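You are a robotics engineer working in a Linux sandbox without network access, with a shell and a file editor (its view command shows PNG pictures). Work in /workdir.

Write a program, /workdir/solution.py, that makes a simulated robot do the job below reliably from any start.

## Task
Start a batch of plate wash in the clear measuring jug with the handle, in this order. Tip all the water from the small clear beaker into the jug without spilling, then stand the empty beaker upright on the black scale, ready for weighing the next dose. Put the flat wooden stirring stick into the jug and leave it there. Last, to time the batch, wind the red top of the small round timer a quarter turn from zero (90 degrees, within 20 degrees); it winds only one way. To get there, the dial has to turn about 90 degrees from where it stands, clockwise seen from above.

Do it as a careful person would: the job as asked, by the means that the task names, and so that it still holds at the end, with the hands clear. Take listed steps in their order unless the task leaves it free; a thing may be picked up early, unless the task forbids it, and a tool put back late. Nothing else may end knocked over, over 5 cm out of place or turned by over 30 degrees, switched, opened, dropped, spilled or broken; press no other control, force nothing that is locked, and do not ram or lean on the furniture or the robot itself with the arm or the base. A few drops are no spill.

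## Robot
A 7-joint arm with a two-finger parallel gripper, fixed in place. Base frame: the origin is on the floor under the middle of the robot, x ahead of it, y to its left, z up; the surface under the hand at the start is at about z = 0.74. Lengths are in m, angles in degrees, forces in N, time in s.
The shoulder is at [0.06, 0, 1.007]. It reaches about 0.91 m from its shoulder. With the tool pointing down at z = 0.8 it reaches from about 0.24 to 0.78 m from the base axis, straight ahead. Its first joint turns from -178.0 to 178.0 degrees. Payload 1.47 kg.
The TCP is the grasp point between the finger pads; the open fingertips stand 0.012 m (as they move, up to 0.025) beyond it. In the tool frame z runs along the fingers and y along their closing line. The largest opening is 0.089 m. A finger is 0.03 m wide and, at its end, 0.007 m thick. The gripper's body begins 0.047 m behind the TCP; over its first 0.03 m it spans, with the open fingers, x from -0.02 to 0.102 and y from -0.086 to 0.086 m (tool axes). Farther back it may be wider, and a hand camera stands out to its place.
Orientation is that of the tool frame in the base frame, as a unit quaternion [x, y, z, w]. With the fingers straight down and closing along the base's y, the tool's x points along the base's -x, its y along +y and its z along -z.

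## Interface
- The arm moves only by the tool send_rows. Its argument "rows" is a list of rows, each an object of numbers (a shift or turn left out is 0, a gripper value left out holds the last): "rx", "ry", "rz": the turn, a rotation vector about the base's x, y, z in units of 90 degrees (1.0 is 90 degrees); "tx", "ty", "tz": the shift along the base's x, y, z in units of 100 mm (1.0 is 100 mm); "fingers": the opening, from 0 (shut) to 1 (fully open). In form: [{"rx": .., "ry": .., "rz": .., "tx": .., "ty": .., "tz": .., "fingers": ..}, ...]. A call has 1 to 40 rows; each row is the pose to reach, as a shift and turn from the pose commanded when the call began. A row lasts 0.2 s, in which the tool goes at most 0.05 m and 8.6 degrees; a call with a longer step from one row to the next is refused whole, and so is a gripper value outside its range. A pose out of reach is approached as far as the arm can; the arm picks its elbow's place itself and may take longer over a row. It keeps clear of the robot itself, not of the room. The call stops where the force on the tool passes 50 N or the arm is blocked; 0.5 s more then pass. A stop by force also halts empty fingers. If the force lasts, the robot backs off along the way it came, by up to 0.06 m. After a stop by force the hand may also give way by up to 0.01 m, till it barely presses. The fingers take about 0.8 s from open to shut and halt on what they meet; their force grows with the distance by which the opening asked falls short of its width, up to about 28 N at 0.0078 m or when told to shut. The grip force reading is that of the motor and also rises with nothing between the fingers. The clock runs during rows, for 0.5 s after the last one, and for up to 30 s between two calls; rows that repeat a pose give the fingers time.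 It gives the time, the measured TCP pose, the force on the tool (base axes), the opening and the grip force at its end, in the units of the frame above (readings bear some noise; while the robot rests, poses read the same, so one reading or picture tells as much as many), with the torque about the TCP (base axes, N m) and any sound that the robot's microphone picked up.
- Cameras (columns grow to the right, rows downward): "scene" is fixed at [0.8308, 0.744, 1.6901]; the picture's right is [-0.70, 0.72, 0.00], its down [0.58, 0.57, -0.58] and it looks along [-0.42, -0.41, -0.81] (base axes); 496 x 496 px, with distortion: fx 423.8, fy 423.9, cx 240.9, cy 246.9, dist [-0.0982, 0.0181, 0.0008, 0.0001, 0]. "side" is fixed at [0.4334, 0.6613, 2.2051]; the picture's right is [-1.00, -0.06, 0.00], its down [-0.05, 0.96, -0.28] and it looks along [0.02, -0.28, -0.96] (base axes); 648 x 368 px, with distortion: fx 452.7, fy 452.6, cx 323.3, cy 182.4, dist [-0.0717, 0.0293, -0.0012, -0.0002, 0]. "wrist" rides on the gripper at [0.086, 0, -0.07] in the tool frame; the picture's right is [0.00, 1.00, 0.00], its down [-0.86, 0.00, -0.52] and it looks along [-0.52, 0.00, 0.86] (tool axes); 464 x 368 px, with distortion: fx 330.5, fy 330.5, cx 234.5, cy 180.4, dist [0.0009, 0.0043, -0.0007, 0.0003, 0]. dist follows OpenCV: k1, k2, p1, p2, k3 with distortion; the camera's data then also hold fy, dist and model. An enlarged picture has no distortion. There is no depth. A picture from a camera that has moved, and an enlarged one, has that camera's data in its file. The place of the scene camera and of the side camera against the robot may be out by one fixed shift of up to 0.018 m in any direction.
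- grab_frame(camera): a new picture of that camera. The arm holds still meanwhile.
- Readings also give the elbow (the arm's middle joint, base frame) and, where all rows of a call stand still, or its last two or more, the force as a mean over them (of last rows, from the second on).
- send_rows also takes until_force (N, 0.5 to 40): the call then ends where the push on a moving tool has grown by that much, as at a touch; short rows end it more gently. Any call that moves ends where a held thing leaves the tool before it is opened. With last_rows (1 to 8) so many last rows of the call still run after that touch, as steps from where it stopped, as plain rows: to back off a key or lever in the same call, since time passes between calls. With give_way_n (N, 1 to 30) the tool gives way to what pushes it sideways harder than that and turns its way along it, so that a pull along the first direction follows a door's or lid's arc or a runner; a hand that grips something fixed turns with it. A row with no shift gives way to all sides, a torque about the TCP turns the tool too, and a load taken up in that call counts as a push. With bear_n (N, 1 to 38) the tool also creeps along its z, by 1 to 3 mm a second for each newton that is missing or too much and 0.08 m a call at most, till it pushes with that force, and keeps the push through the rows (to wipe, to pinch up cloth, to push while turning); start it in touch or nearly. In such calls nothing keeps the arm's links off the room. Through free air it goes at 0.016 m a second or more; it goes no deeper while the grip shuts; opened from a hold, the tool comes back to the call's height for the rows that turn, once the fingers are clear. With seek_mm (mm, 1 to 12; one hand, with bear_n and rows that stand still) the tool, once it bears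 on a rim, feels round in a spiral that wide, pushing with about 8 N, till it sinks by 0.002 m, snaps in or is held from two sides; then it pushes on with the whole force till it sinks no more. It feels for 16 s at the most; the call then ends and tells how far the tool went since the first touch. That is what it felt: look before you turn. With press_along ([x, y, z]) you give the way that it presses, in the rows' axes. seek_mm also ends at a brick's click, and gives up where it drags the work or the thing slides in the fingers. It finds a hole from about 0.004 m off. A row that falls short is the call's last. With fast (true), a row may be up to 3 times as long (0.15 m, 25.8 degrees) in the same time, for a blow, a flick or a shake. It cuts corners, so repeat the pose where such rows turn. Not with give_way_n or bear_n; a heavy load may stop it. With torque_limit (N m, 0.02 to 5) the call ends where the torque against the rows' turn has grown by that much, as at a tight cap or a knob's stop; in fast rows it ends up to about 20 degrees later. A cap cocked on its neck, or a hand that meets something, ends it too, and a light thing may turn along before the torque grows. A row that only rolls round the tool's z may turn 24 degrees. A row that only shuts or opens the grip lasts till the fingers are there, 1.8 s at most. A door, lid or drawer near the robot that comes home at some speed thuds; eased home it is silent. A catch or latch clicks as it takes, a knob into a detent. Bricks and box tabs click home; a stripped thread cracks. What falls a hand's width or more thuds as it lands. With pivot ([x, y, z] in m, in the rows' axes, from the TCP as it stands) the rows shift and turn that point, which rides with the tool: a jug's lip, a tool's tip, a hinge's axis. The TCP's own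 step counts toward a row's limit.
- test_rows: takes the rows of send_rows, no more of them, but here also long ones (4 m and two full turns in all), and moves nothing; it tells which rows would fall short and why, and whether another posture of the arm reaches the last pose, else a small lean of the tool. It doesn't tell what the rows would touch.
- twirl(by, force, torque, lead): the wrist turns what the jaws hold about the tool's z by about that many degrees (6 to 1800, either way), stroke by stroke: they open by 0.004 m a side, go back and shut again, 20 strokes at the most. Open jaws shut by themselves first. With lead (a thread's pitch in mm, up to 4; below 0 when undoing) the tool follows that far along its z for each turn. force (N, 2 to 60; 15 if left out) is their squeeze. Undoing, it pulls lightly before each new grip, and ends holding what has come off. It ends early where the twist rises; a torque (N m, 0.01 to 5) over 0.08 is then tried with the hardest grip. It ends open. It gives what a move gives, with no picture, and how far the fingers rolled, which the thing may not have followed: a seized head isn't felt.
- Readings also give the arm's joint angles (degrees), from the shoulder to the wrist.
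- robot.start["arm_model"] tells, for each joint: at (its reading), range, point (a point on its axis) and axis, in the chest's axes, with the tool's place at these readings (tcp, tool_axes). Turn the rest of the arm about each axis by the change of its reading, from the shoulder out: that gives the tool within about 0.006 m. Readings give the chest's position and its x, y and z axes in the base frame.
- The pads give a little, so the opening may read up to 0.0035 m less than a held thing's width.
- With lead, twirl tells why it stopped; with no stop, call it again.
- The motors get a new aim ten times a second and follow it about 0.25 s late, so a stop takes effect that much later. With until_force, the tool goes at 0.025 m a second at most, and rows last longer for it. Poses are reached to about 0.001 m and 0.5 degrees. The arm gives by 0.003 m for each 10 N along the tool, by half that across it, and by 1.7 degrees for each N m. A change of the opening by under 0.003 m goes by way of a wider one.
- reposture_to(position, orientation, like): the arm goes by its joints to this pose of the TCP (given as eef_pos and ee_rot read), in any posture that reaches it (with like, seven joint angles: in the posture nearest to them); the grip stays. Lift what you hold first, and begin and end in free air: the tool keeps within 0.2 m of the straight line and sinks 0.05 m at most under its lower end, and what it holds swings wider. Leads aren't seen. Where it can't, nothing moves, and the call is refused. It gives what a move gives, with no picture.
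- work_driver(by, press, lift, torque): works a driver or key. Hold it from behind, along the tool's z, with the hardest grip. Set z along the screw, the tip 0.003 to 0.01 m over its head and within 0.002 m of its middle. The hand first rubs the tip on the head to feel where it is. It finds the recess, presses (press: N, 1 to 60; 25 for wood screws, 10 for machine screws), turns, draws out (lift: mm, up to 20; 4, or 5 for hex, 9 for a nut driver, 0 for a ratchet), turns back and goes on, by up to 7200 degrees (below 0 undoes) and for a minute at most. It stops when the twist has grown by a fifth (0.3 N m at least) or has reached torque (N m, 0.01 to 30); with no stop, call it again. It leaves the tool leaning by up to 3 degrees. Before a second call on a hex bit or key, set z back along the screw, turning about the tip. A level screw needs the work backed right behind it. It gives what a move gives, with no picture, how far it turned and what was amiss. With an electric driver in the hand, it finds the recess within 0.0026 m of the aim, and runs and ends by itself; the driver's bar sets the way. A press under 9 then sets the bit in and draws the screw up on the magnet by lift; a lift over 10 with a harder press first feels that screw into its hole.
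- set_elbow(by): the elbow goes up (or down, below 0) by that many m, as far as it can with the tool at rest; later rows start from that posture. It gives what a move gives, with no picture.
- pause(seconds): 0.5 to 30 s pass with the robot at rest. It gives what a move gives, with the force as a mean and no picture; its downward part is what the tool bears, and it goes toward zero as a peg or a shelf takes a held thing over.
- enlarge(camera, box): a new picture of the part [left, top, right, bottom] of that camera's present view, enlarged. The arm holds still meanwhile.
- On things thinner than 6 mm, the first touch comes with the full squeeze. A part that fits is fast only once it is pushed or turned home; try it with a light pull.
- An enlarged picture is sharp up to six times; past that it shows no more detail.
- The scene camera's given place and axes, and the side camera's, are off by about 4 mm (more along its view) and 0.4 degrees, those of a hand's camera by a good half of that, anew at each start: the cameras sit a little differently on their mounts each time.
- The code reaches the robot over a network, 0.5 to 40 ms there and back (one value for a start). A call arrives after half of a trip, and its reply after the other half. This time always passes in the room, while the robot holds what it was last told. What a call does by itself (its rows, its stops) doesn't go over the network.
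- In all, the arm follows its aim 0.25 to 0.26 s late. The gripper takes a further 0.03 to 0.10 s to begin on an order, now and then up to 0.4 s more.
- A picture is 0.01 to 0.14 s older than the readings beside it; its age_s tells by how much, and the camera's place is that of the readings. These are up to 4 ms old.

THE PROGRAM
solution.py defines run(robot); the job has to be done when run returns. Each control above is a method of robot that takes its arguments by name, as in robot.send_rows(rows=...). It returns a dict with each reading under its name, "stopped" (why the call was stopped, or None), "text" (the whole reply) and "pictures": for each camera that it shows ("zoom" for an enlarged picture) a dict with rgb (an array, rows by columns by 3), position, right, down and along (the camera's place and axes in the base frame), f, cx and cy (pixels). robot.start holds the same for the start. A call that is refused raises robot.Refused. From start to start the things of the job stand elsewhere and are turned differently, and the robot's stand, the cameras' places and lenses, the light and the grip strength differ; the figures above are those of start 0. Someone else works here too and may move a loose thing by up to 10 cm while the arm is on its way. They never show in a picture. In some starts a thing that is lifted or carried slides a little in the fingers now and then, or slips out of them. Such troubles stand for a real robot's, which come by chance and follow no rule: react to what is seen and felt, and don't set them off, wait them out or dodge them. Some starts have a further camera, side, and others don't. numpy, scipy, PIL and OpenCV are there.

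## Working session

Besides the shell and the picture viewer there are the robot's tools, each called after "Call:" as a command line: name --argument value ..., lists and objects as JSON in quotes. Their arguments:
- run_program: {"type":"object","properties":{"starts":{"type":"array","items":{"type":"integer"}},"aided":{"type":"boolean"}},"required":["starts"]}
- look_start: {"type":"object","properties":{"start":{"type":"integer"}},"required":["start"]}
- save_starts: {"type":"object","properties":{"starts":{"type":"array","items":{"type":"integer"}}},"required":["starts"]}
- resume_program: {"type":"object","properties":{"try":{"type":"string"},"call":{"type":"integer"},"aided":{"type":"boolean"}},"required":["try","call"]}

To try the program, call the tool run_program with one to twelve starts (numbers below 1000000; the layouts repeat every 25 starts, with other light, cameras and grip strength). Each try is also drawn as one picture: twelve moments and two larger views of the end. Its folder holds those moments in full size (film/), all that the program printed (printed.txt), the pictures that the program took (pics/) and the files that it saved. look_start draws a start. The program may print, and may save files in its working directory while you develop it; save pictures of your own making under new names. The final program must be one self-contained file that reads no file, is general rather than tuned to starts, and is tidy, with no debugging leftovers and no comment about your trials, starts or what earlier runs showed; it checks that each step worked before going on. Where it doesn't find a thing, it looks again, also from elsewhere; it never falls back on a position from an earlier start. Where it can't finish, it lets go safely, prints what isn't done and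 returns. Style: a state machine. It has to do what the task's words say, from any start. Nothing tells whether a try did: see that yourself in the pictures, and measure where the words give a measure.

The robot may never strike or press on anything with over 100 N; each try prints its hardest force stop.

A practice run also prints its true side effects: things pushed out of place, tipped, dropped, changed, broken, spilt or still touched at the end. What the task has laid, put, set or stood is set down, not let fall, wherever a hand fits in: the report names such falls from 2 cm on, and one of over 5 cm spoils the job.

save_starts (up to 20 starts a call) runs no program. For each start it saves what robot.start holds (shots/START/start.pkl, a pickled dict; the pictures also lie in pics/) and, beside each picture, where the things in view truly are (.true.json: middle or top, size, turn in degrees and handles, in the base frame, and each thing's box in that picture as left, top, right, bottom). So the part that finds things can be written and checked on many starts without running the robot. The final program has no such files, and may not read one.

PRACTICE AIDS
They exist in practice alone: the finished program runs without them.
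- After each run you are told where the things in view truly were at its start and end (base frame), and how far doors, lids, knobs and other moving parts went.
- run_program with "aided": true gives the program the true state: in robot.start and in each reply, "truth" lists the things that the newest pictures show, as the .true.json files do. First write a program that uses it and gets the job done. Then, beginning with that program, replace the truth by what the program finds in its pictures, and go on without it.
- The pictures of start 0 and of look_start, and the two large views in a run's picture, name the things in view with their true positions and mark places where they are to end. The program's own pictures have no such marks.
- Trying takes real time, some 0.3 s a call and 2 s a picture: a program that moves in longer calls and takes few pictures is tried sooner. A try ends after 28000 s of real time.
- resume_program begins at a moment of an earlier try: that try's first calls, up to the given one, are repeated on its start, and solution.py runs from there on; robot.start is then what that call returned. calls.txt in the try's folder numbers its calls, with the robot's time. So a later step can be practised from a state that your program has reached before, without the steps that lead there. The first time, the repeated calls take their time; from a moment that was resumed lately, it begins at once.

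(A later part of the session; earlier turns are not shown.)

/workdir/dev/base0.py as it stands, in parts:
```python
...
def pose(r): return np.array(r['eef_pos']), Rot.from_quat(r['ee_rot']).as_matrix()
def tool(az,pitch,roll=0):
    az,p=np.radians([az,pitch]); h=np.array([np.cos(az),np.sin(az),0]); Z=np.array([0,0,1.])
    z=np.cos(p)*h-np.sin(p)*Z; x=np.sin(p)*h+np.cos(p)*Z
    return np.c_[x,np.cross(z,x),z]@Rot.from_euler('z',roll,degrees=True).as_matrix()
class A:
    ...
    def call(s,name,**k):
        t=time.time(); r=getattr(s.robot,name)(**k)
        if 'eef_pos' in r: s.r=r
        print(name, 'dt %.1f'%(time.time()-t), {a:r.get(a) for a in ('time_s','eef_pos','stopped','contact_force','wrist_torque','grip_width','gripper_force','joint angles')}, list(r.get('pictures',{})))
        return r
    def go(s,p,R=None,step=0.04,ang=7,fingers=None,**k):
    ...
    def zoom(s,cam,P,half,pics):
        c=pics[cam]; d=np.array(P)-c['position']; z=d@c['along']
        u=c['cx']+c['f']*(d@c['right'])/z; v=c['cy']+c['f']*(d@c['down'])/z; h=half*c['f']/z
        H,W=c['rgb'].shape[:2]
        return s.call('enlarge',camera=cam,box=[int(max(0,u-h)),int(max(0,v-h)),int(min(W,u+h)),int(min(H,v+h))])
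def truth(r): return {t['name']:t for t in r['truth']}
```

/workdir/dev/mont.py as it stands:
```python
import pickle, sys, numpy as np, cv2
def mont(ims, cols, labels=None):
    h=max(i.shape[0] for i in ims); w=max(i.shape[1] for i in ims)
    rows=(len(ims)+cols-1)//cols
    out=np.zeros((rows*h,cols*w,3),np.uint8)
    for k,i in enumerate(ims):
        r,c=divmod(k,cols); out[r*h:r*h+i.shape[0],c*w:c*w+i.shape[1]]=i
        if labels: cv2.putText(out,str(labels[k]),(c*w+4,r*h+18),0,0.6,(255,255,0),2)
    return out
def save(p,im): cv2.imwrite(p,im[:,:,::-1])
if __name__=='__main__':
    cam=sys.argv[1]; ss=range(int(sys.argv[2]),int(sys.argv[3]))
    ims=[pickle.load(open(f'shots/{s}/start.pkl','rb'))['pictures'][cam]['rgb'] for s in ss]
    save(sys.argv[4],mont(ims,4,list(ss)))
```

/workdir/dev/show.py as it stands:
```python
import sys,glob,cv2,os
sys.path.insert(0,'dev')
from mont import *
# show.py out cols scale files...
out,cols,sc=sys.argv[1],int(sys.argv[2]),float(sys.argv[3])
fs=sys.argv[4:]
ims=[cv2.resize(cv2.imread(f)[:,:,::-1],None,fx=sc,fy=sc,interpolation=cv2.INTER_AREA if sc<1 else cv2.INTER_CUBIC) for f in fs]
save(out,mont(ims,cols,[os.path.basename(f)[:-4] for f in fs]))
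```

```bash
cd /workdir; ls runs/004_start4; cat > dev/gripview.py <<'E'
import sys; sys.path.insert(0,'dev')
from base0 import *; from mont import *
log,path,model=pickle.load(open('runs/004_start4/grip.pkl','rb'))
ims=[]
for k,(r,c) in enumerate(log):
    if k==2: continue
    p,R=pose(r)
    # ortho-rectify on the tool plane through the axis
    ax=1 if k in(0,1,2,4) else 0
    s=2000
    a,z=np.meshgrid(np.arange(-.14,.14,1/s),np.arange(-.27,.04,1/s))
    P=p+a[...,None]*R[:,ax]+z[...,None]*R[:,2]
    d=P-c['position']; zz=d@c['along']
    u=c['cx']+c['f']*(d@c['right'])/zz; v=c['cy']+c['f']*(d@c['down'])/zz
    im=cv2.remap(c['rgb'],u.astype('f4'),v.astype('f4'),cv2.INTER_CUBIC)
    for x in np.arange(-.14,.14,.02):
        X=int(round((x+.14)*s)); im[:,X]=(im[:,X]*.5+[0,127,0]); cv2.putText(im,'%d'%round(x*1000),(X,610),0,.35,(255,255,0))
    for y in np.arange(-.26,.04,.02):
        Y=int(round((y+.27)*s)); im[Y]=(im[Y]*.5+[0,127,0]); cv2.putText(im,'%d'%round(y*1000),(0,Y),0,.35,(255,255,0))
    ims.append(im); print(r['grip_width'],np.linalg.norm(c['position']-p))
save('dev/m.png',mont(ims,2))
for r0,p,R,r in path: print(r['joint angles'],r['stopped'],np.round(np.array(r['eef_pos'])-p,4), r['time_s'])
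E
python3 dev/gripview.py
```

```text
calls.txt
film
film.png
grip.pkl
pics
printed.txt
solution.pyTraceback (most recent call last):
  File "/workdir/dev/gripview.py", line 17, in <module>
    X=int(round((x+.14)*s)); im[:,X]=(im[:,X]*.5+[0,127,0]); cv2.putText(im,'%d'%round(x*1000),(X,610),0,.35,(255,255,0))
                                      ~~^^^^^
IndexError: index 560 is out of bounds for axis 1 with size 560
```

View /workdir/dev/m.png

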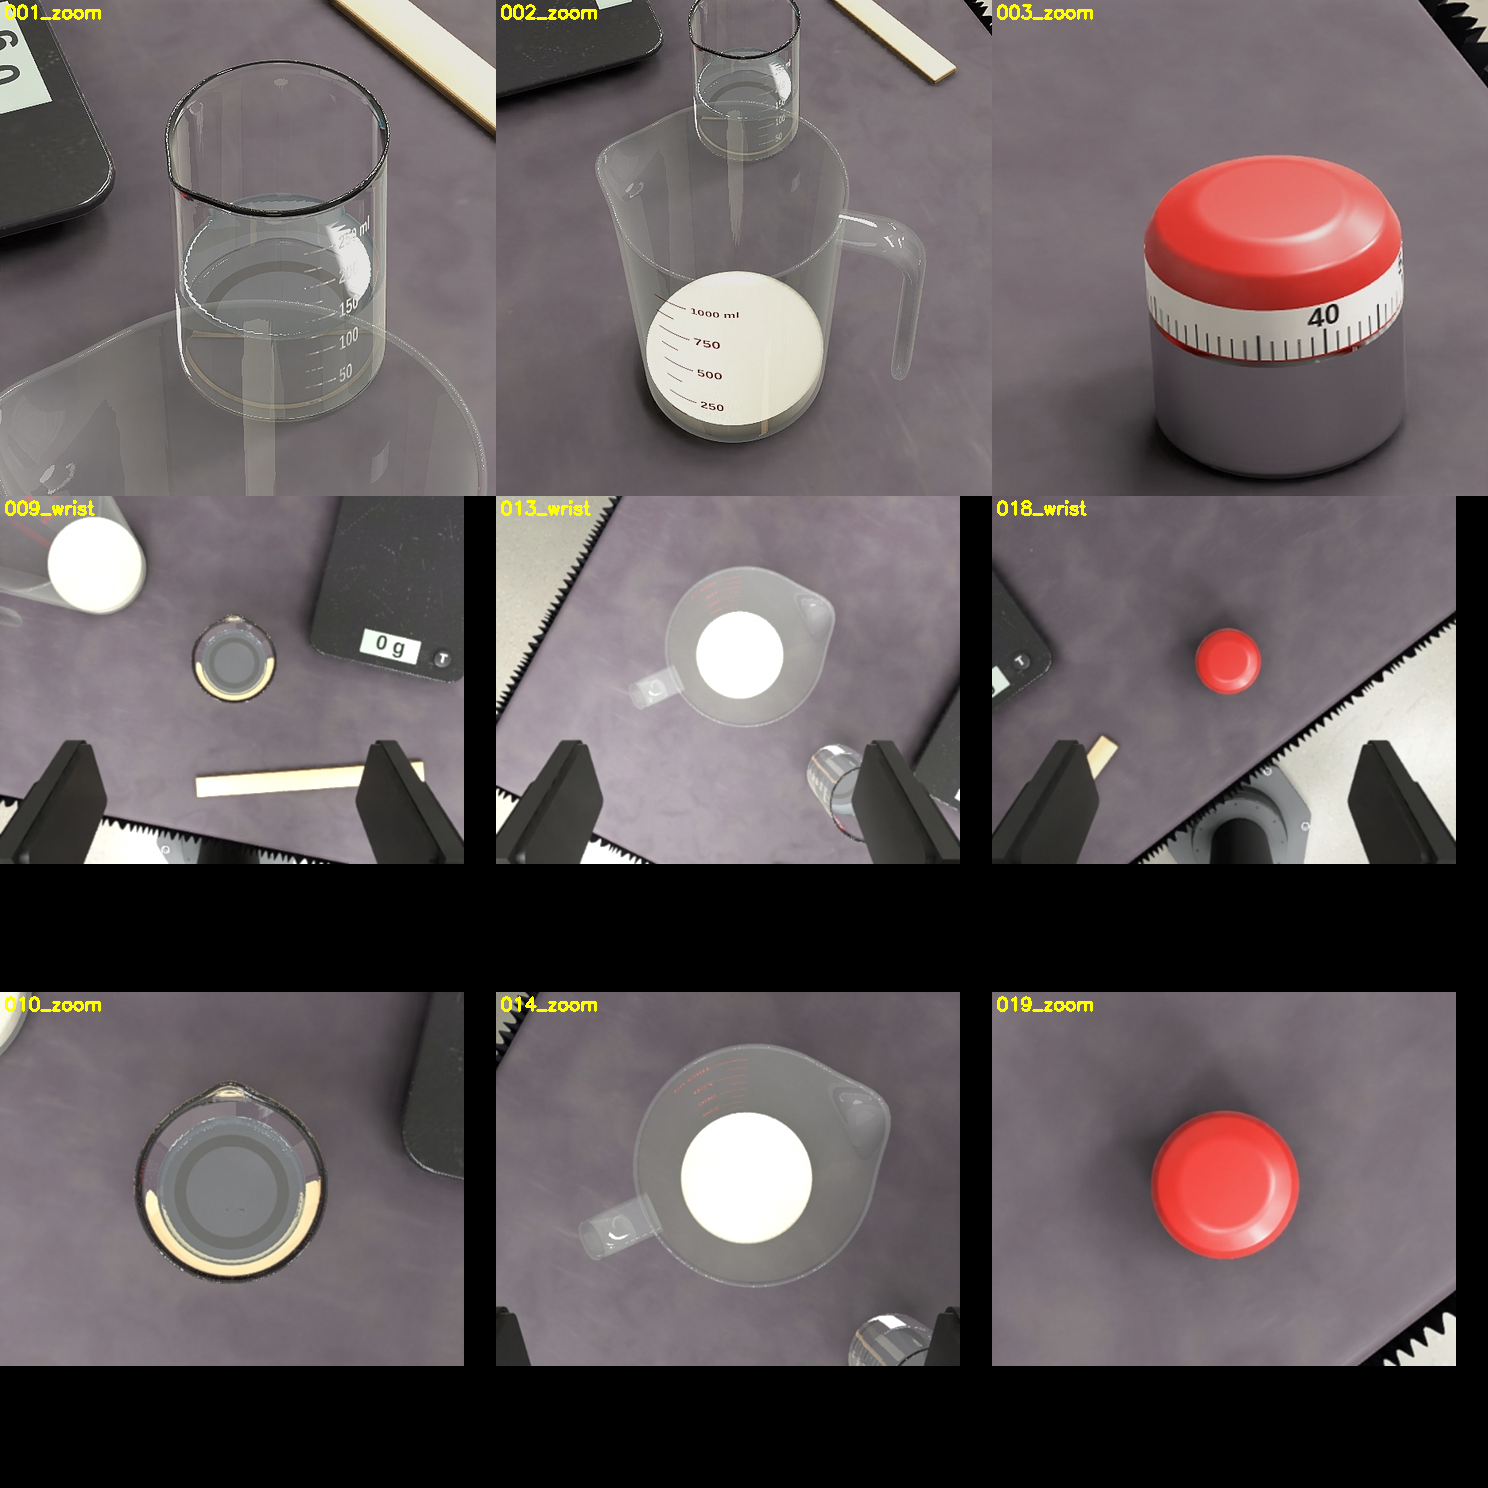

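```bash
cd /workdir; sed -i 's/np.arange(-.14,.14,.02)/np.arange(-.14,.13,.02)/; s/np.arange(-.26,.04,.02)/np.arange(-.26,.03,.02)/' dev/gripview.py; python3 dev/gripview.py
```

```text
0.0888 0.6832579820243594
0.071 0.6832579820243594
0.0 0.6836838011829737
0.0 0.6823275533055952
[-3.2, -8.0, 38.1, 115.1, -21.7, 61.5, 107.7] None [-0.0002 -0.0002  0.0001] 30.2
[6.3, 26.3, 15.7, 67.3, 15.7, 73.1, -99.7] None [ 0.0002 -0.0003 -0.0003] 35.8
[2.4, -38.0, 39.0, 124.4, 11.2, 64.6, 31.8] None [ 0.0002  0.0008 -0.001 ] 39.5
[-46.1, -1.5, 50.5, 112.1, -29.3, 52.5, 79.0] None [ 0.0008 -0.0012 -0.    ] 42.2
[-6.6, 0.6, 20.3, 93.9, 29.8, 75.5, -62.5] None [-0.0006  0.0009 -0.    ] 46.5
[-0.7, -11.0, 25.7, 123.6, 38.0, 40.2, -71.6] None [ 0.0002 -0.0013  0.0005] 47.7
[1.6, 25.3, 22.0, 69.5, -26.5, 55.9, 17.2] None [-0.0008  0.0023  0.0002] 51.0
[-17.5, -11.5, 24.6, 121.0, 56.8, 58.1, -79.9] None [ 0.0004 -0.0014  0.0002] 53.3
[-25.5, 32.9, 13.8, 53.1, -22.9, 76.4, 4.9] None [ 0.0002  0.0004 -0.0004] 58.9
[-17.4, -28.1, 4.5, 137.3, 51.6, 48.0, -112.6] None [-0.0004 -0.0002  0.0003] 62.2
[-28.7, -32.1, 31.8, 143.8, 55.6, 28.9, -38.4] None [-0.0003  0.0006  0.0002] 64.7
[-157.7, -55.4, 111.1, 47.7, 30.7, 73.3, 73.0] None [-0.0002 -0.0011 -0.0004] 68.0
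[-134.0, -40.3, 122.5, 67.9, 37.4, 55.0, 31.8] None [0.0004 0.0006 0.0002] 71.4
[-71.5, 14.7, 131.3, 115.8, -19.4, 38.2, 36.4] None [0.0021 0.0001 0.    ] 75.4
```

View /workdir/dev/m.png

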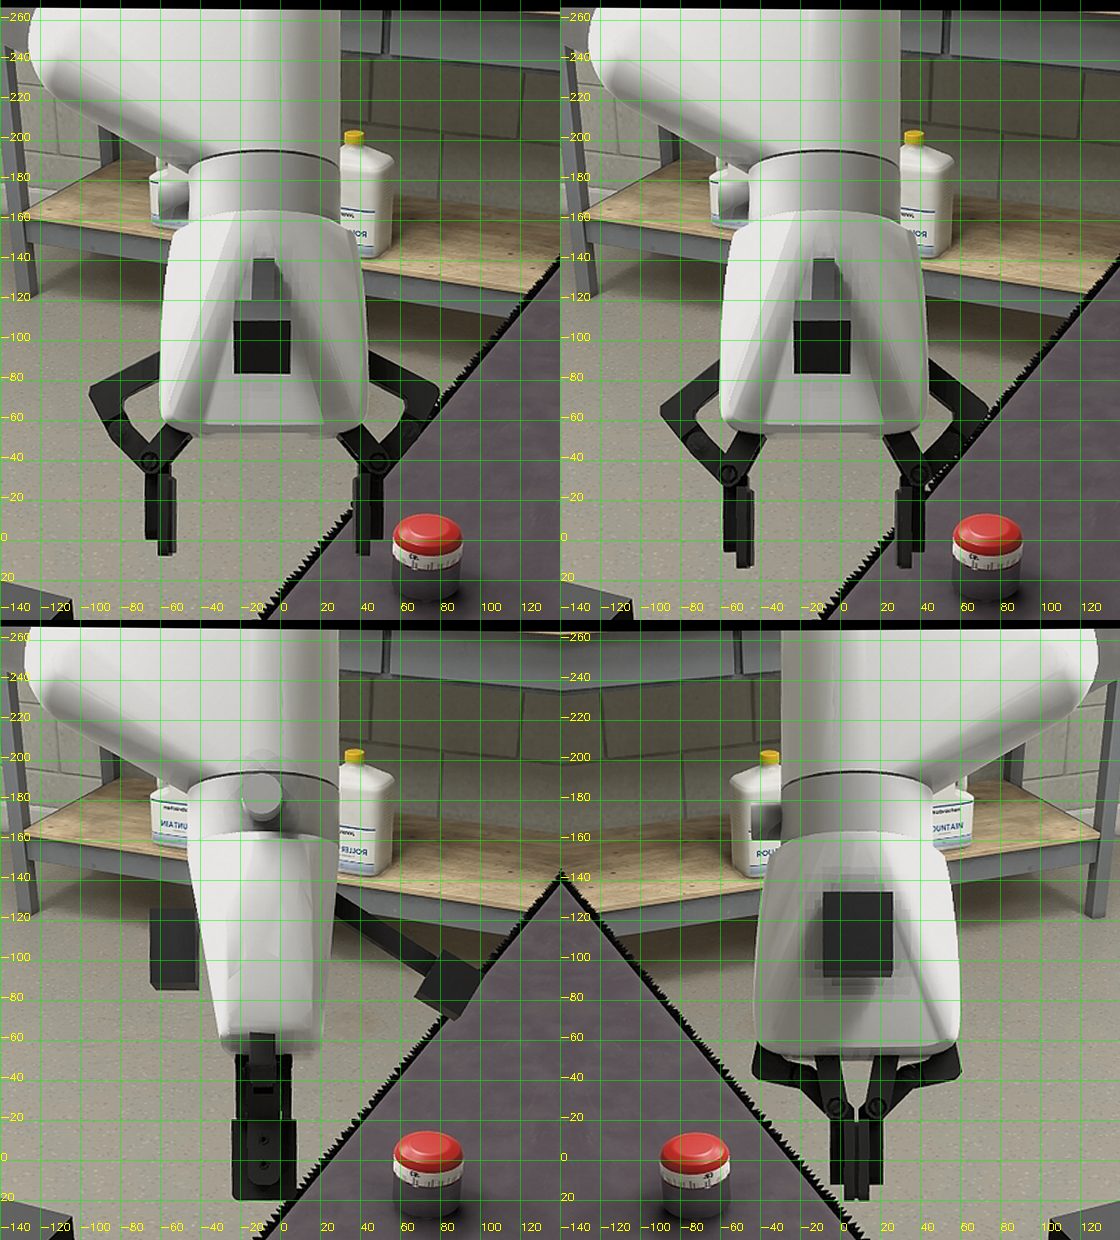

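```bash
cd /workdir; sed -i "s/        print(name, 'dt %.1f'.*/        if name not in('enlarge','grab_frame'): print(name,*[r.get(a) for a in ('time_s','eef_pos','stopped','contact_force','mean force','wrist_torque','grip_width','gripper_force','joint angles')],[l for l in r['text'].split('\\\\n') if 'ound' in l or 'hear' in l])/" dev/base0.py; cat >> dev/base0.py <<'E'
Z=np.array([0,0,1.])
def hd(a): return np.array([np.cos(np.radians(a)),np.sin(np.radians(a)),0])
def rot(ax,deg): return Rot.from_rotvec(np.array(ax)*np.radians(deg)).as_matrix()
def follow(a,poses,**k):
    p0,R0=pose(a.r)
    rows=[dict(zip(('tx','ty','tz','rx','ry','rz'),map(float,np.r_[(p-p0)*10,Rot.from_matrix(R@R0.T).as_rotvec(degrees=True)/90]))) for p,R in poses]
    return a.call('send_rows',rows=rows,**k)
E
cat dev/base0.py > solution.py; cat >> solution.py <<'E'
def run(robot):
    a=A(robot); T=truth(robot.start); pics=robot.start['pictures']
    b=np.array(T['lab beaker']['centre'])+.002*hd(T['lab beaker']['yaw']); b[2]=.835
    j=np.array(T['measuring jug']['centre'])-.015*hd(T['measuring jug']['yaw']); j[2]=.885
    az=0; R=tool(az,40); g=b-.02*Z-.005*hd(az)
    a.call('reposture_to',position=(g+.2*Z).tolist(),orientation=Rot.from_matrix(R).as_quat().tolist())
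    a.go(g+.05*Z-.03*hd(az),R); a.call('grab_frame',camera='wrist')
    a.go(g,R,until_force=4); a.call('grab_frame',camera='wrist')
    a.call('send_rows',rows=[dict(fingers=0)]); a.call('grab_frame',camera='wrist')
    a.go(g+.18*Z,R,step=.015); a.call('pause',seconds=2); r=a.call('grab_frame',camera='wrist'); print(truth(r)['lab beaker'])
    d=hd(az+90); ax=np.cross(Z,d); off=g-(b+.0355*d)
    def P(t):
        L=j-.015*d+Z*np.interp(t,[0,55,90,120],[.13,.075,.06,.06])
        Q=rot(ax,t); return L+Q@off,Q@R
    a.go(*P(0),step=.015)
    follow(a,[P(t) for t in range(4,49,4)])
    for t0 in (48,58,68,78,88,98):
        r=follow(a,[P(t) for t in np.arange(t0+2,t0+11,2)]); a.zoom('scene',j+.03*Z,.16,pics); a.call('pause',seconds=1)
    a.call('grab_frame',camera='wrist')
    follow(a,[P(t) for t in np.arange(108,-1,-6)]); a.call('pause',seconds=2); r=a.call('grab_frame',camera='wrist'); print(r['truth'])
    s=np.array(T['bench scale pan']['top']); q=s+.095*Z+(g-b)
    a.go(np.r_[q[:2],pose(a.r)[0][2]],R); a.call('grab_frame',camera='wrist'); a.go(q+.015*Z,R); a.go(q-.01*Z,R,until_force=2,step=.003)
    a.call('send_rows',rows=[dict(fingers=1)]); a.go(q+.05*Z-.04*hd(az),R); a.call('grab_frame',camera='wrist')
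    a.go(q+.2*Z-.04*hd(az),tool(az,60)); a.call('grab_frame',camera='wrist'); a.zoom('scene',s+.03*Z,.16,pics); a.zoom('scene',j-.05*Z,.13,pics)
    t=np.array(T['dial']['centre']); R=tool(10,90)
    a.go(t+.2*Z,R); a.go(t+.06*Z,R); a.call('grab_frame',camera='wrist')
    t[2]=.778+.021; a.go(t,R,until_force=4); a.call('grab_frame',camera='wrist'); a.call('send_rows',rows=[dict(fingers=0)]);a.call('grab_frame',camera='wrist')
    for k in range(3):
        r=a.go(t,tool(10-30*(k+1),90),ang=4); print(truth(r).get('dial'),truth(r).get('timer'))
    a.call('grab_frame',camera='wrist'); a.call('send_rows',rows=[dict(fingers=1)]); a.call('grab_frame',camera='wrist')
    a.go(t+.1*Z); a.zoom('scene',t,.06,pics)
    for k in range(2): r=a.call('pause',seconds=10); print(r['text'][-300:],truth(r).get('dial'))
E
```

```text
(no output)
```

Call:
run_program --starts '[4]' --aided true

```text
start 4: the program ran to its end; ended at 95 s after 62 calls; force stops 0; side effects: none; picture: runs/005_start4/film.png
truly, at the start (base frame, m): lab beaker middle [0.522, 0.105, 0.787], turned -166.0 degrees; measuring jug middle [0.575, 0.281, 0.812], turned 143.0 degrees; bench scale pan top [0.678, -0.05, 0.758], turned -90.0 degrees; stirring stick middle [0.415, -0.005, 0.742], turned -73.0 degrees; dial middle [0.446, -0.28, 0.788], turned to 0.0 degrees (shut 0.0, open 355.0)
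truly, at the end (base frame, m): lab beaker middle [0.68, -0.049, 0.805], turned -166.0 degrees; measuring jug middle [0.575, 0.281, 0.812], turned 143.0 degrees; bench scale pan top [0.678, -0.05, 0.758], turned -90.0 degrees; stirring stick middle [0.415, -0.005, 0.742], turned -73.0 degrees; dial middle [0.445, -0.278, 0.788], turned to 14.7 degrees (shut 0.0, open 355.0); timer middle [0.445, -0.278, 0.757], turned -127.0 degrees; bench scale tare button middle [0.574, -0.105, 0.759], slid to -0.0 (shut 0.0, open 0.002); bench scale middle [0.66, -0.05, 0.749], turned -90.0 degrees; plate cleaner bottle middle [0.88, -0.3, 0.858], turned -75.0 degrees; plate cleaner cap middle [0.88, -0.3, 0.971], turned -75.0 degrees
truly, parts that move: dial turns from 0 (shut) to 355 (open) degrees: 0 at the start, 0 to 17.2 on the way, 14.7 at the end; bench scale tare button slides from 0 (shut) to 2 (open) mm: -0 at the start, -0 to -0 on the way, -0 at the end; plate cleaner flip lid turns from 0 (shut) to 140 (open) degrees: 125 at the start, 125 to 125 on the way, 125 at the end
[0.74, 0.775]}
send_rows 69.1 [0.4464, -0.2799, 0.7992] None [1.3, -0.4, -1.8] None [0.04, 0.0, 0.02] 0.0615 25.5 [-150.4, -42.2, 110.2, 122.9, 51.5, 53.1, -21.2] []
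{'name': 'dial', 'centre': [0.446, -0.279, 0.789], 'moves': 'turns', 'axis': [-0.01, -0.01, -1.0], 'pivot': [0.446, -0.279, 0.78], 'now': 17.2, 'shut_open': [0.0, 355.0]} {'name': 'timer', 'centre': [0.446, -0.279, 0.758], 'size': [0.062, 0.062, 0.034], 'yaw': -97.0, 'tilt': 0, 'foot_top_z': [0.741, 0.776]}
send_rows 71.3 [0.4457, -0.2794, 0.799] None [-0.1, -0.1, -2.2] None [0.0, -0.01, 0.01] 0.0615 25.5 [-148.5, -46.8, 106.8, 122.5, 56.5, 57.0, 5.8] []
{'name': 'dial', 'centre': [0.446, -0.278, 0.788], 'moves': 'turns', 'axis': [0.0, 0.0, -1.0], 'pivot': [0.446, -0.278, 0.78], 'now': 17.0, 'shut_open': [0.0, 355.0]} {'name': 'timer', 'centre': [0.446, -0.278, 0.758], 'size': [0.062, 0.062, 0.034], 'yaw': -128.0, 'tilt': 0, 'foot_top_z': [0.741, 0.775]}
send_rows 72.4 [0.4457, -0.2793, 0.799] None [0.2, 0.4, 0.4] [0.13, -0.14, -0.29] [0.0, 0.01, -0.01] 0.0883 0.1 [-148.5, -46.8, 106.8, 122.5, 56.5, 57.0, 5.8] []
send_rows 73.6 [0.4465, -0.2787, 0.8985] None [0.7, 0.7, 0.1] None [-0.03, -0.01, 0.0] 0.0883 0.0 [-139.9, -41.0, 92.2, 118.8, 45.4, 67.3, 11.5] []
pause 84.1 [0.4463, -0.2792, 0.8983] None [0.6, 0.4, 0.1] [-0.12, 0.01, -0.02] [0.01, -0.01, 0.04] 0.0883 0.0 [-140.1, -41.0, 92.3, 118.7, 45.4, 67.4, 11.6] []
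ean force: [-0.12, 0.01, -0.02]
wrist_torque: [0.01, -0.01, 0.04]
grip_width: 0.0883
gripper_force: 0.0
joint angles: [-140.1, -41.0, 92.3, 118.7, 45.4, 67.4, 11.6]
elbow: [0.2406, 0.0837, 1.2276]
chest position: [-0.0001, -0.0, 1.0069]
chest axes: [[1.0, 0.0, 0.0], [0.0, 1.0, 0.0], [0.0, 0.0, 1.0]] {'name': 'dial', 'centre': [0.445, -0.278, 0.788], 'moves': 'turns', 'axis': [0.0, 0.0, -1.0], 'pivot': [0.445, -0.278, 0.779], 'now': 15.7, 'shut_open': [0.0, 355.0]}
pause 94.6 [0.4463, -0.2792, 0.8983] None [-0.7, 0.3, 0.1] [-0.01, -0.04, -0.04] [0.0, 0.02, -0.01] 0.0883 0.1 [-140.1, -41.0, 92.3, 118.7, 45.4, 67.4, 11.6] []
ean force: [-0.01, -0.04, -0.04]
wrist_torque: [0.0, 0.02, -0.01]
grip_width: 0.0883
gripper_force: 0.1
joint angles: [-140.1, -41.0, 92.3, 118.7, 45.4, 67.4, 11.6]
elbow: [0.2406, 0.0837, 1.2276]
chest position: [-0.0001, -0.0, 1.0069]
chest axes: [[1.0, 0.0, 0.0], [0.0, 1.0, 0.0], [0.0, 0.0, 1.0]] {'name': 'dial', 'centre': [0.445, -0.278, 0.788], 'moves': 'turns', 'axis': [0.0, 0.0, -1.0], 'pivot': [0.445, -0.278, 0.779], 'now': 14.7, 'shut_open': [0.0, 355.0]}
```

```bash
cd /workdir; cut -c1-210 runs/005_start4/printed.txt | head -42; ls runs/005_start4/pics | grep png | tr '\n' ' '; python3 dev/show.py dev/m.png 5 0.75 $(ls runs/005_start4/pics/*.png | grep -v 000_)
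```

```text
reposture_to 3.4 [0.5145, 0.1045, 1.0146] None [-0.2, 0.4, -0.1] None [0.01, -0.01, 0.02] 0.0888 0.0 [-23.1, -30.2, 45.5, 155.0, 35.9, 0.5, -8.1] []
send_rows 4.9 [0.4854, 0.1056, 0.8654] None [0.5, 1.1, 0.2] None [-0.01, 0.01, -0.03] 0.0888 0.1 [-28.7, 16.2, 62.5, 161.2, 46.2, -50.5, -23.6] []
send_rows 7.8 [0.5152, 0.1041, 0.8148] None [0.1, -0.5, 0.7] None [0.0, 0.01, 0.01] 0.0888 0.0 [-20.9, 35.3, 49.9, 153.1, 39.0, -61.8, -28.6] []
send_rows 9.4 [0.5151, 0.1042, 0.8148] None [0.4, -0.5, -0.2] [0.04, 0.26, -0.1] [0.02, -0.01, -0.01] 0.0679 25.4 [-21.0, 35.3, 49.9, 153.2, 39.0, -61.9, -28.5] []
send_rows 12.6 [0.5152, 0.1043, 0.9951] None [-0.2, 0.2, -2.2] None [0.0, -0.01, -0.03] 0.0679 25.8 [-24.8, -26.9, 49.4, 155.4, 41.6, -3.6, -12.5] []
pause 15.1 [0.5153, 0.1044, 0.9949] None [0.6, -0.8, -2.0] [0.09, -0.16, -2.18] [-0.02, 0.0, 0.0] 0.0679 25.8 [-24.8, -26.8, 49.5, 155.5, 41.6, -3.7, -12.5] []
{'name': 'lab beaker', 'centre': [0.522, 0.105, 0.968], 'size': [0.075, 0.071, 0.095], 'yaw': -166.0, 'tilt': 0, 'foot_top_z': [0.92, 1.015]}
send_rows 17.5 [0.5824, 0.2203, 0.995] None [-0.5, -0.7, -2.1] None [0.03, -0.01, -0.01] 0.0679 25.7 [-62.8, -31.2, 90.5, 134.8, 34.0, 2.8, 7.0] []
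send_rows 20.4 [0.581, 0.2182, 0.9802] None [-0.6, -0.3, -2.4] None [0.09, 0.01, 0.01] 0.0679 26.0 [-66.1, -69.3, 91.1, 126.0, 18.2, 24.1, 7.0] []
send_rows 21.9 [0.582, 0.2218, 0.9774] None [-0.1, -0.6, -2.0] None [0.02, 0.01, -0.06] 0.0679 25.7 [-66.8, -75.5, 91.7, 123.5, 14.2, 27.6, 6.8] []
pause 23.5 [0.5819, 0.2216, 0.9781] None [-0.6, -0.4, -1.8] [-0.07, 0.08, -2.1] [0.1, 0.01, -0.01] 0.0679 25.4 [-66.8, -75.4, 91.6, 123.5, 14.2, 27.6, 6.8] []
send_rows 25.0 [0.5825, 0.2254, 0.9801] None [-0.6, -0.3, -2.6] None [0.11, 0.03, -0.01] 0.0679 25.7 [-67.2, -80.7, 91.7, 121.3, 9.9, 30.4, 5.6] []
pause 26.6 [0.5824, 0.2253, 0.9801] None [-1.0, -0.1, -2.3] [0.1, 0.07, -1.8] [0.07, -0.01, 0.0] 0.0679 26.0 [-67.2, -80.7, 91.7, 121.4, 9.9, 30.4, 5.6] []
send_rows 28.1 [0.5819, 0.2302, 0.9816] None [0.5, 0.1, -1.1] None [0.09, 0.04, 0.01] 0.0679 25.4 [-67.3, -85.7, 92.0, 119.5, 5.6, 32.8, 4.1] []
pause 29.6 [0.5819, 0.2303, 0.9812] None [0.2, 0.6, -1.8] [-0.13, -0.08, -1.29] [0.07, 0.02, -0.01] 0.0679 25.0 [-67.3, -85.7, 92.0, 119.5, 5.7, 32.8, 4.1] []
send_rows 31.1 [0.5823, 0.2353, 0.9805] None [0.4, 0.1, -1.0] None [0.03, 0.02, 0.02] 0.0679 25.9 [-67.5, -91.5, 92.2, 117.9, 3.0, 34.6, 1.7] []
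pause 32.7 [0.5827, 0.2359, 0.9802] None [0.0, -0.1, -1.0] [0.05, -0.05, -1.12] [0.05, -0.01, 0.0] 0.0679 25.1 [-67.5, -91.5, 92.2, 117.7, 3.0, 34.7, 1.8] []
send_rows 34.2 [0.5814, 0.242, 0.9824] None [0.5, 0.7, -1.6] None [0.03, 0.01, -0.03] 0.0679 26.2 [-67.3, -96.4, 92.4, 116.7, -1.3, 35.8, 0.2] []
pause 35.8 [0.5814, 0.242, 0.9824] None [0.9, -0.3, -0.1] [-0.01, -0.07, -1.0] [0.04, -0.02, -0.01] 0.0679 25.2 [-67.3, -96.4, 92.4, 116.7, -1.3, 35.8, 0.2] []
send_rows 37.3 [0.582, 0.2489, 0.9852] None [0.0, -1.1, -1.5] None [0.03, 0.01, 0.0] 0.0679 25.3 [-67.5, -100.8, 92.4, 115.4, -5.8, 36.7, -2.1] []
pause 38.8 [0.582, 0.2488, 0.9852] None [-0.7, 0.1, -2.0] [0.1, 0.01, -1.15] [0.01, 0.01, -0.02] 0.0679 25.3 [-67.5, -100.8, 92.4, 115.5, -5.7, 36.7, -2.1] []
send_rows 43.3 [0.5817, 0.2213, 0.9953] None [-0.5, 0.0, -0.1] None [0.01, -0.01, -0.01] 0.0679 25.2 [-62.7, -31.4, 90.7, 134.7, 35.5, 2.7, 5.9] []
pause 45.8 [0.5824, 0.2206, 0.9949] None [0.4, -0.3, -0.3] [0.25, 0.14, -0.97] [-0.02, 0.01, -0.02] 0.0679 25.1 [-63.0, -31.3, 90.9, 134.7, 35.4, 2.6, 5.9] []
[{'name': 'lab beaker', 'centre': [0.589, 0.221, 0.967], 'size': [0.075, 0.071, 0.095], 'yaw': -166.0, 'tilt': 0, 'foot_top_z': [0.92, 1.015]}, {'name': 'measuring jug', 'centre': [0.575, 0.281, 0.812], 'size':
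send_rows 48.7 [0.6731, -0.0489, 0.994] None [0.5, 0.5, -1.3] None [0.01, 0.04, 0.0] 0.0679 25.2 [-109.3, -28.0, 101.6, 119.9, 92.8, 21.8, -74.8] []
send_rows 50.8 [0.6727, -0.0498, 0.8495] None [0.7, 0.0, -0.8] None [0.01, 0.0, 0.04] 0.0679 25.5 [-122.8, -45.9, 115.9, 119.7, 129.1, 30.5, -99.4] []
send_rows 52.8 [0.6736, -0.0495, 0.8328] stopped in row 8: the force on the tool changed by as much as was asked; the commanded pose now lies on the row's line, as far along as the tool got [-0.4, -0.4, -0.1] N
send_rows 54.7 [0.6731, -0.0508, 0.8329] None [0.0, 0.3, -0.3] [0.08, 0.04, 0.02] [-0.01, 0.04, -0.02] 0.0884 0.1 [-123.6, -48.8, 116.7, 119.5, 132.2, 32.3, -100.5] []
send_rows 55.6 [0.6323, -0.0498, 0.8821] None [0.2, -0.1, 0.2] None [0.0, 0.0, -0.01] 0.0884 0.0 [-113.2, -36.8, 108.0, 128.2, 125.7, 27.9, -101.6] []
send_rows 57.1 [0.6327, -0.0499, 1.0335] None [0.6, -0.1, -0.8] None [0.01, -0.04, 0.01] 0.0884 0.1 [-100.7, -31.8, 82.9, 115.0, 52.5, 47.7, -40.0] []
send_rows 59.3 [0.4473, -0.281, 0.9879] None [0.2, 0.3, 0.8] None [0.0, 0.0, 0.01] 0.0884 0.0 [-133.8, -19.8, 89.1, 111.4, 21.2, 70.3, -62.4] []
send_rows 60.6 [0.4441, -0.2794, 0.8491] None [-0.3, 0.2, -0.2] None [0.03, 0.02, -0.01] 0.0884 0.2 [-150.3, -27.6, 110.2, 123.4, 33.5, 51.7, -70.0] []
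send_rows 63.2 [0.4465, -0.2795, 0.7979] None [-0.5, -0.1, -0.6] None [0.0, -0.03, 0.02] 0.0884 0.0 [-157.0, -33.3, 118.9, 124.0, 41.3, 46.6, -74.8] []
send_rows 64.8 [0.4466, -0.2795, 0.7982] None [-0.1, 0.3, -0.2] [-0.12, -0.22, 0.39] [0.02, 0.01, -0.02] 0.0615 25.9 [-157.1, -33.2, 118.9, 124.0, 41.3, 46.6, -74.9] []
send_rows 67.0 [0.4469, -0.281, 0.7983] None [-0.5, -0.4, 0.4] None [0.02, -0.02, 0.02] 0.0615 25.9 [-153.2, -38.2, 113.9, 123.2, 47.1, 50.1, -48.4] []
{'name': 'dial', 'centre': [0.446, -0.28, 0.788], 'moves': 'turns', 'axis': [-0.01, -0.01, -1.0], 'pivot': [0.446, -0.281, 0.78], 'now': 13.4, 'shut_open': [0.0, 355.0]} {'name': 'timer', 'centre': [0.446, -0.2
send_rows 69.1 [0.4464, -0.2799, 0.7992] None [1.3, -0.4, -1.8] None [0.04, 0.0, 0.02] 0.0615 25.5 [-150.4, -42.2, 110.2, 122.9, 51.5, 53.1, -21.2] []
{'name': 'dial', 'centre': [0.446, -0.279, 0.789], 'moves': 'turns', 'axis': [-0.01, -0.01, -1.0], 'pivot': [0.446, -0.279, 0.78], 'now': 17.2, 'shut_open': [0.0, 355.0]} {'name': 'timer', 'centre': [0.446, -0.
send_rows 71.3 [0.4457, -0.2794, 0.799] None [-0.1, -0.1, -2.2] None [0.0, -0.01, 0.01] 0.0615 25.5 [-148.5, -46.8, 106.8, 122.5, 56.5, 57.0, 5.8] []
{'name': 'dial', 'centre': [0.446, -0.278, 0.788], 'moves': 'turns', 'axis': [0.0, 0.0, -1.0], 'pivot': [0.446, -0.278, 0.78], 'now': 17.0, 'shut_open': [0.0, 355.0]} {'name': 'timer', 'centre': [0.446, -0.278,
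send_rows 72.4 [0.4457, -0.2793, 0.799] None [0.2, 0.4, 0.4] [0.13, -0.14, -0.29] [0.0, 0.01, -0.01] 0.0883 0.1 [-148.5, -46.8, 106.8, 122.5, 56.5, 57.0, 5.8] []
send_rows 73.6 [0.4465, -0.2787, 0.8985] None [0.7, 0.7, 0.1] None [-0.03, -0.01, 0.0] 0.0883 0.0 [-139.9, -41.0, 92.2, 118.8, 45.4, 67.3, 11.5] []
000_scene.png 000_side.png 000_wrist.png 003_wrist.png 006_wrist.png 008_wrist.png 012_wrist.png 017_zoom.png 020_zoom.png 024_zoom.png 027_zoom.png 031_zoom.png 034_zoom.png 037_wrist.png 041_wrist.png 043_wrist.png 049_wrist.png 051_wrist.png 052_zoom.png 053_zoom.png 057_wrist.png 059_wrist.png 062_wrist.png 067_wrist.png 069_wrist.png 071_zoom.png 
```

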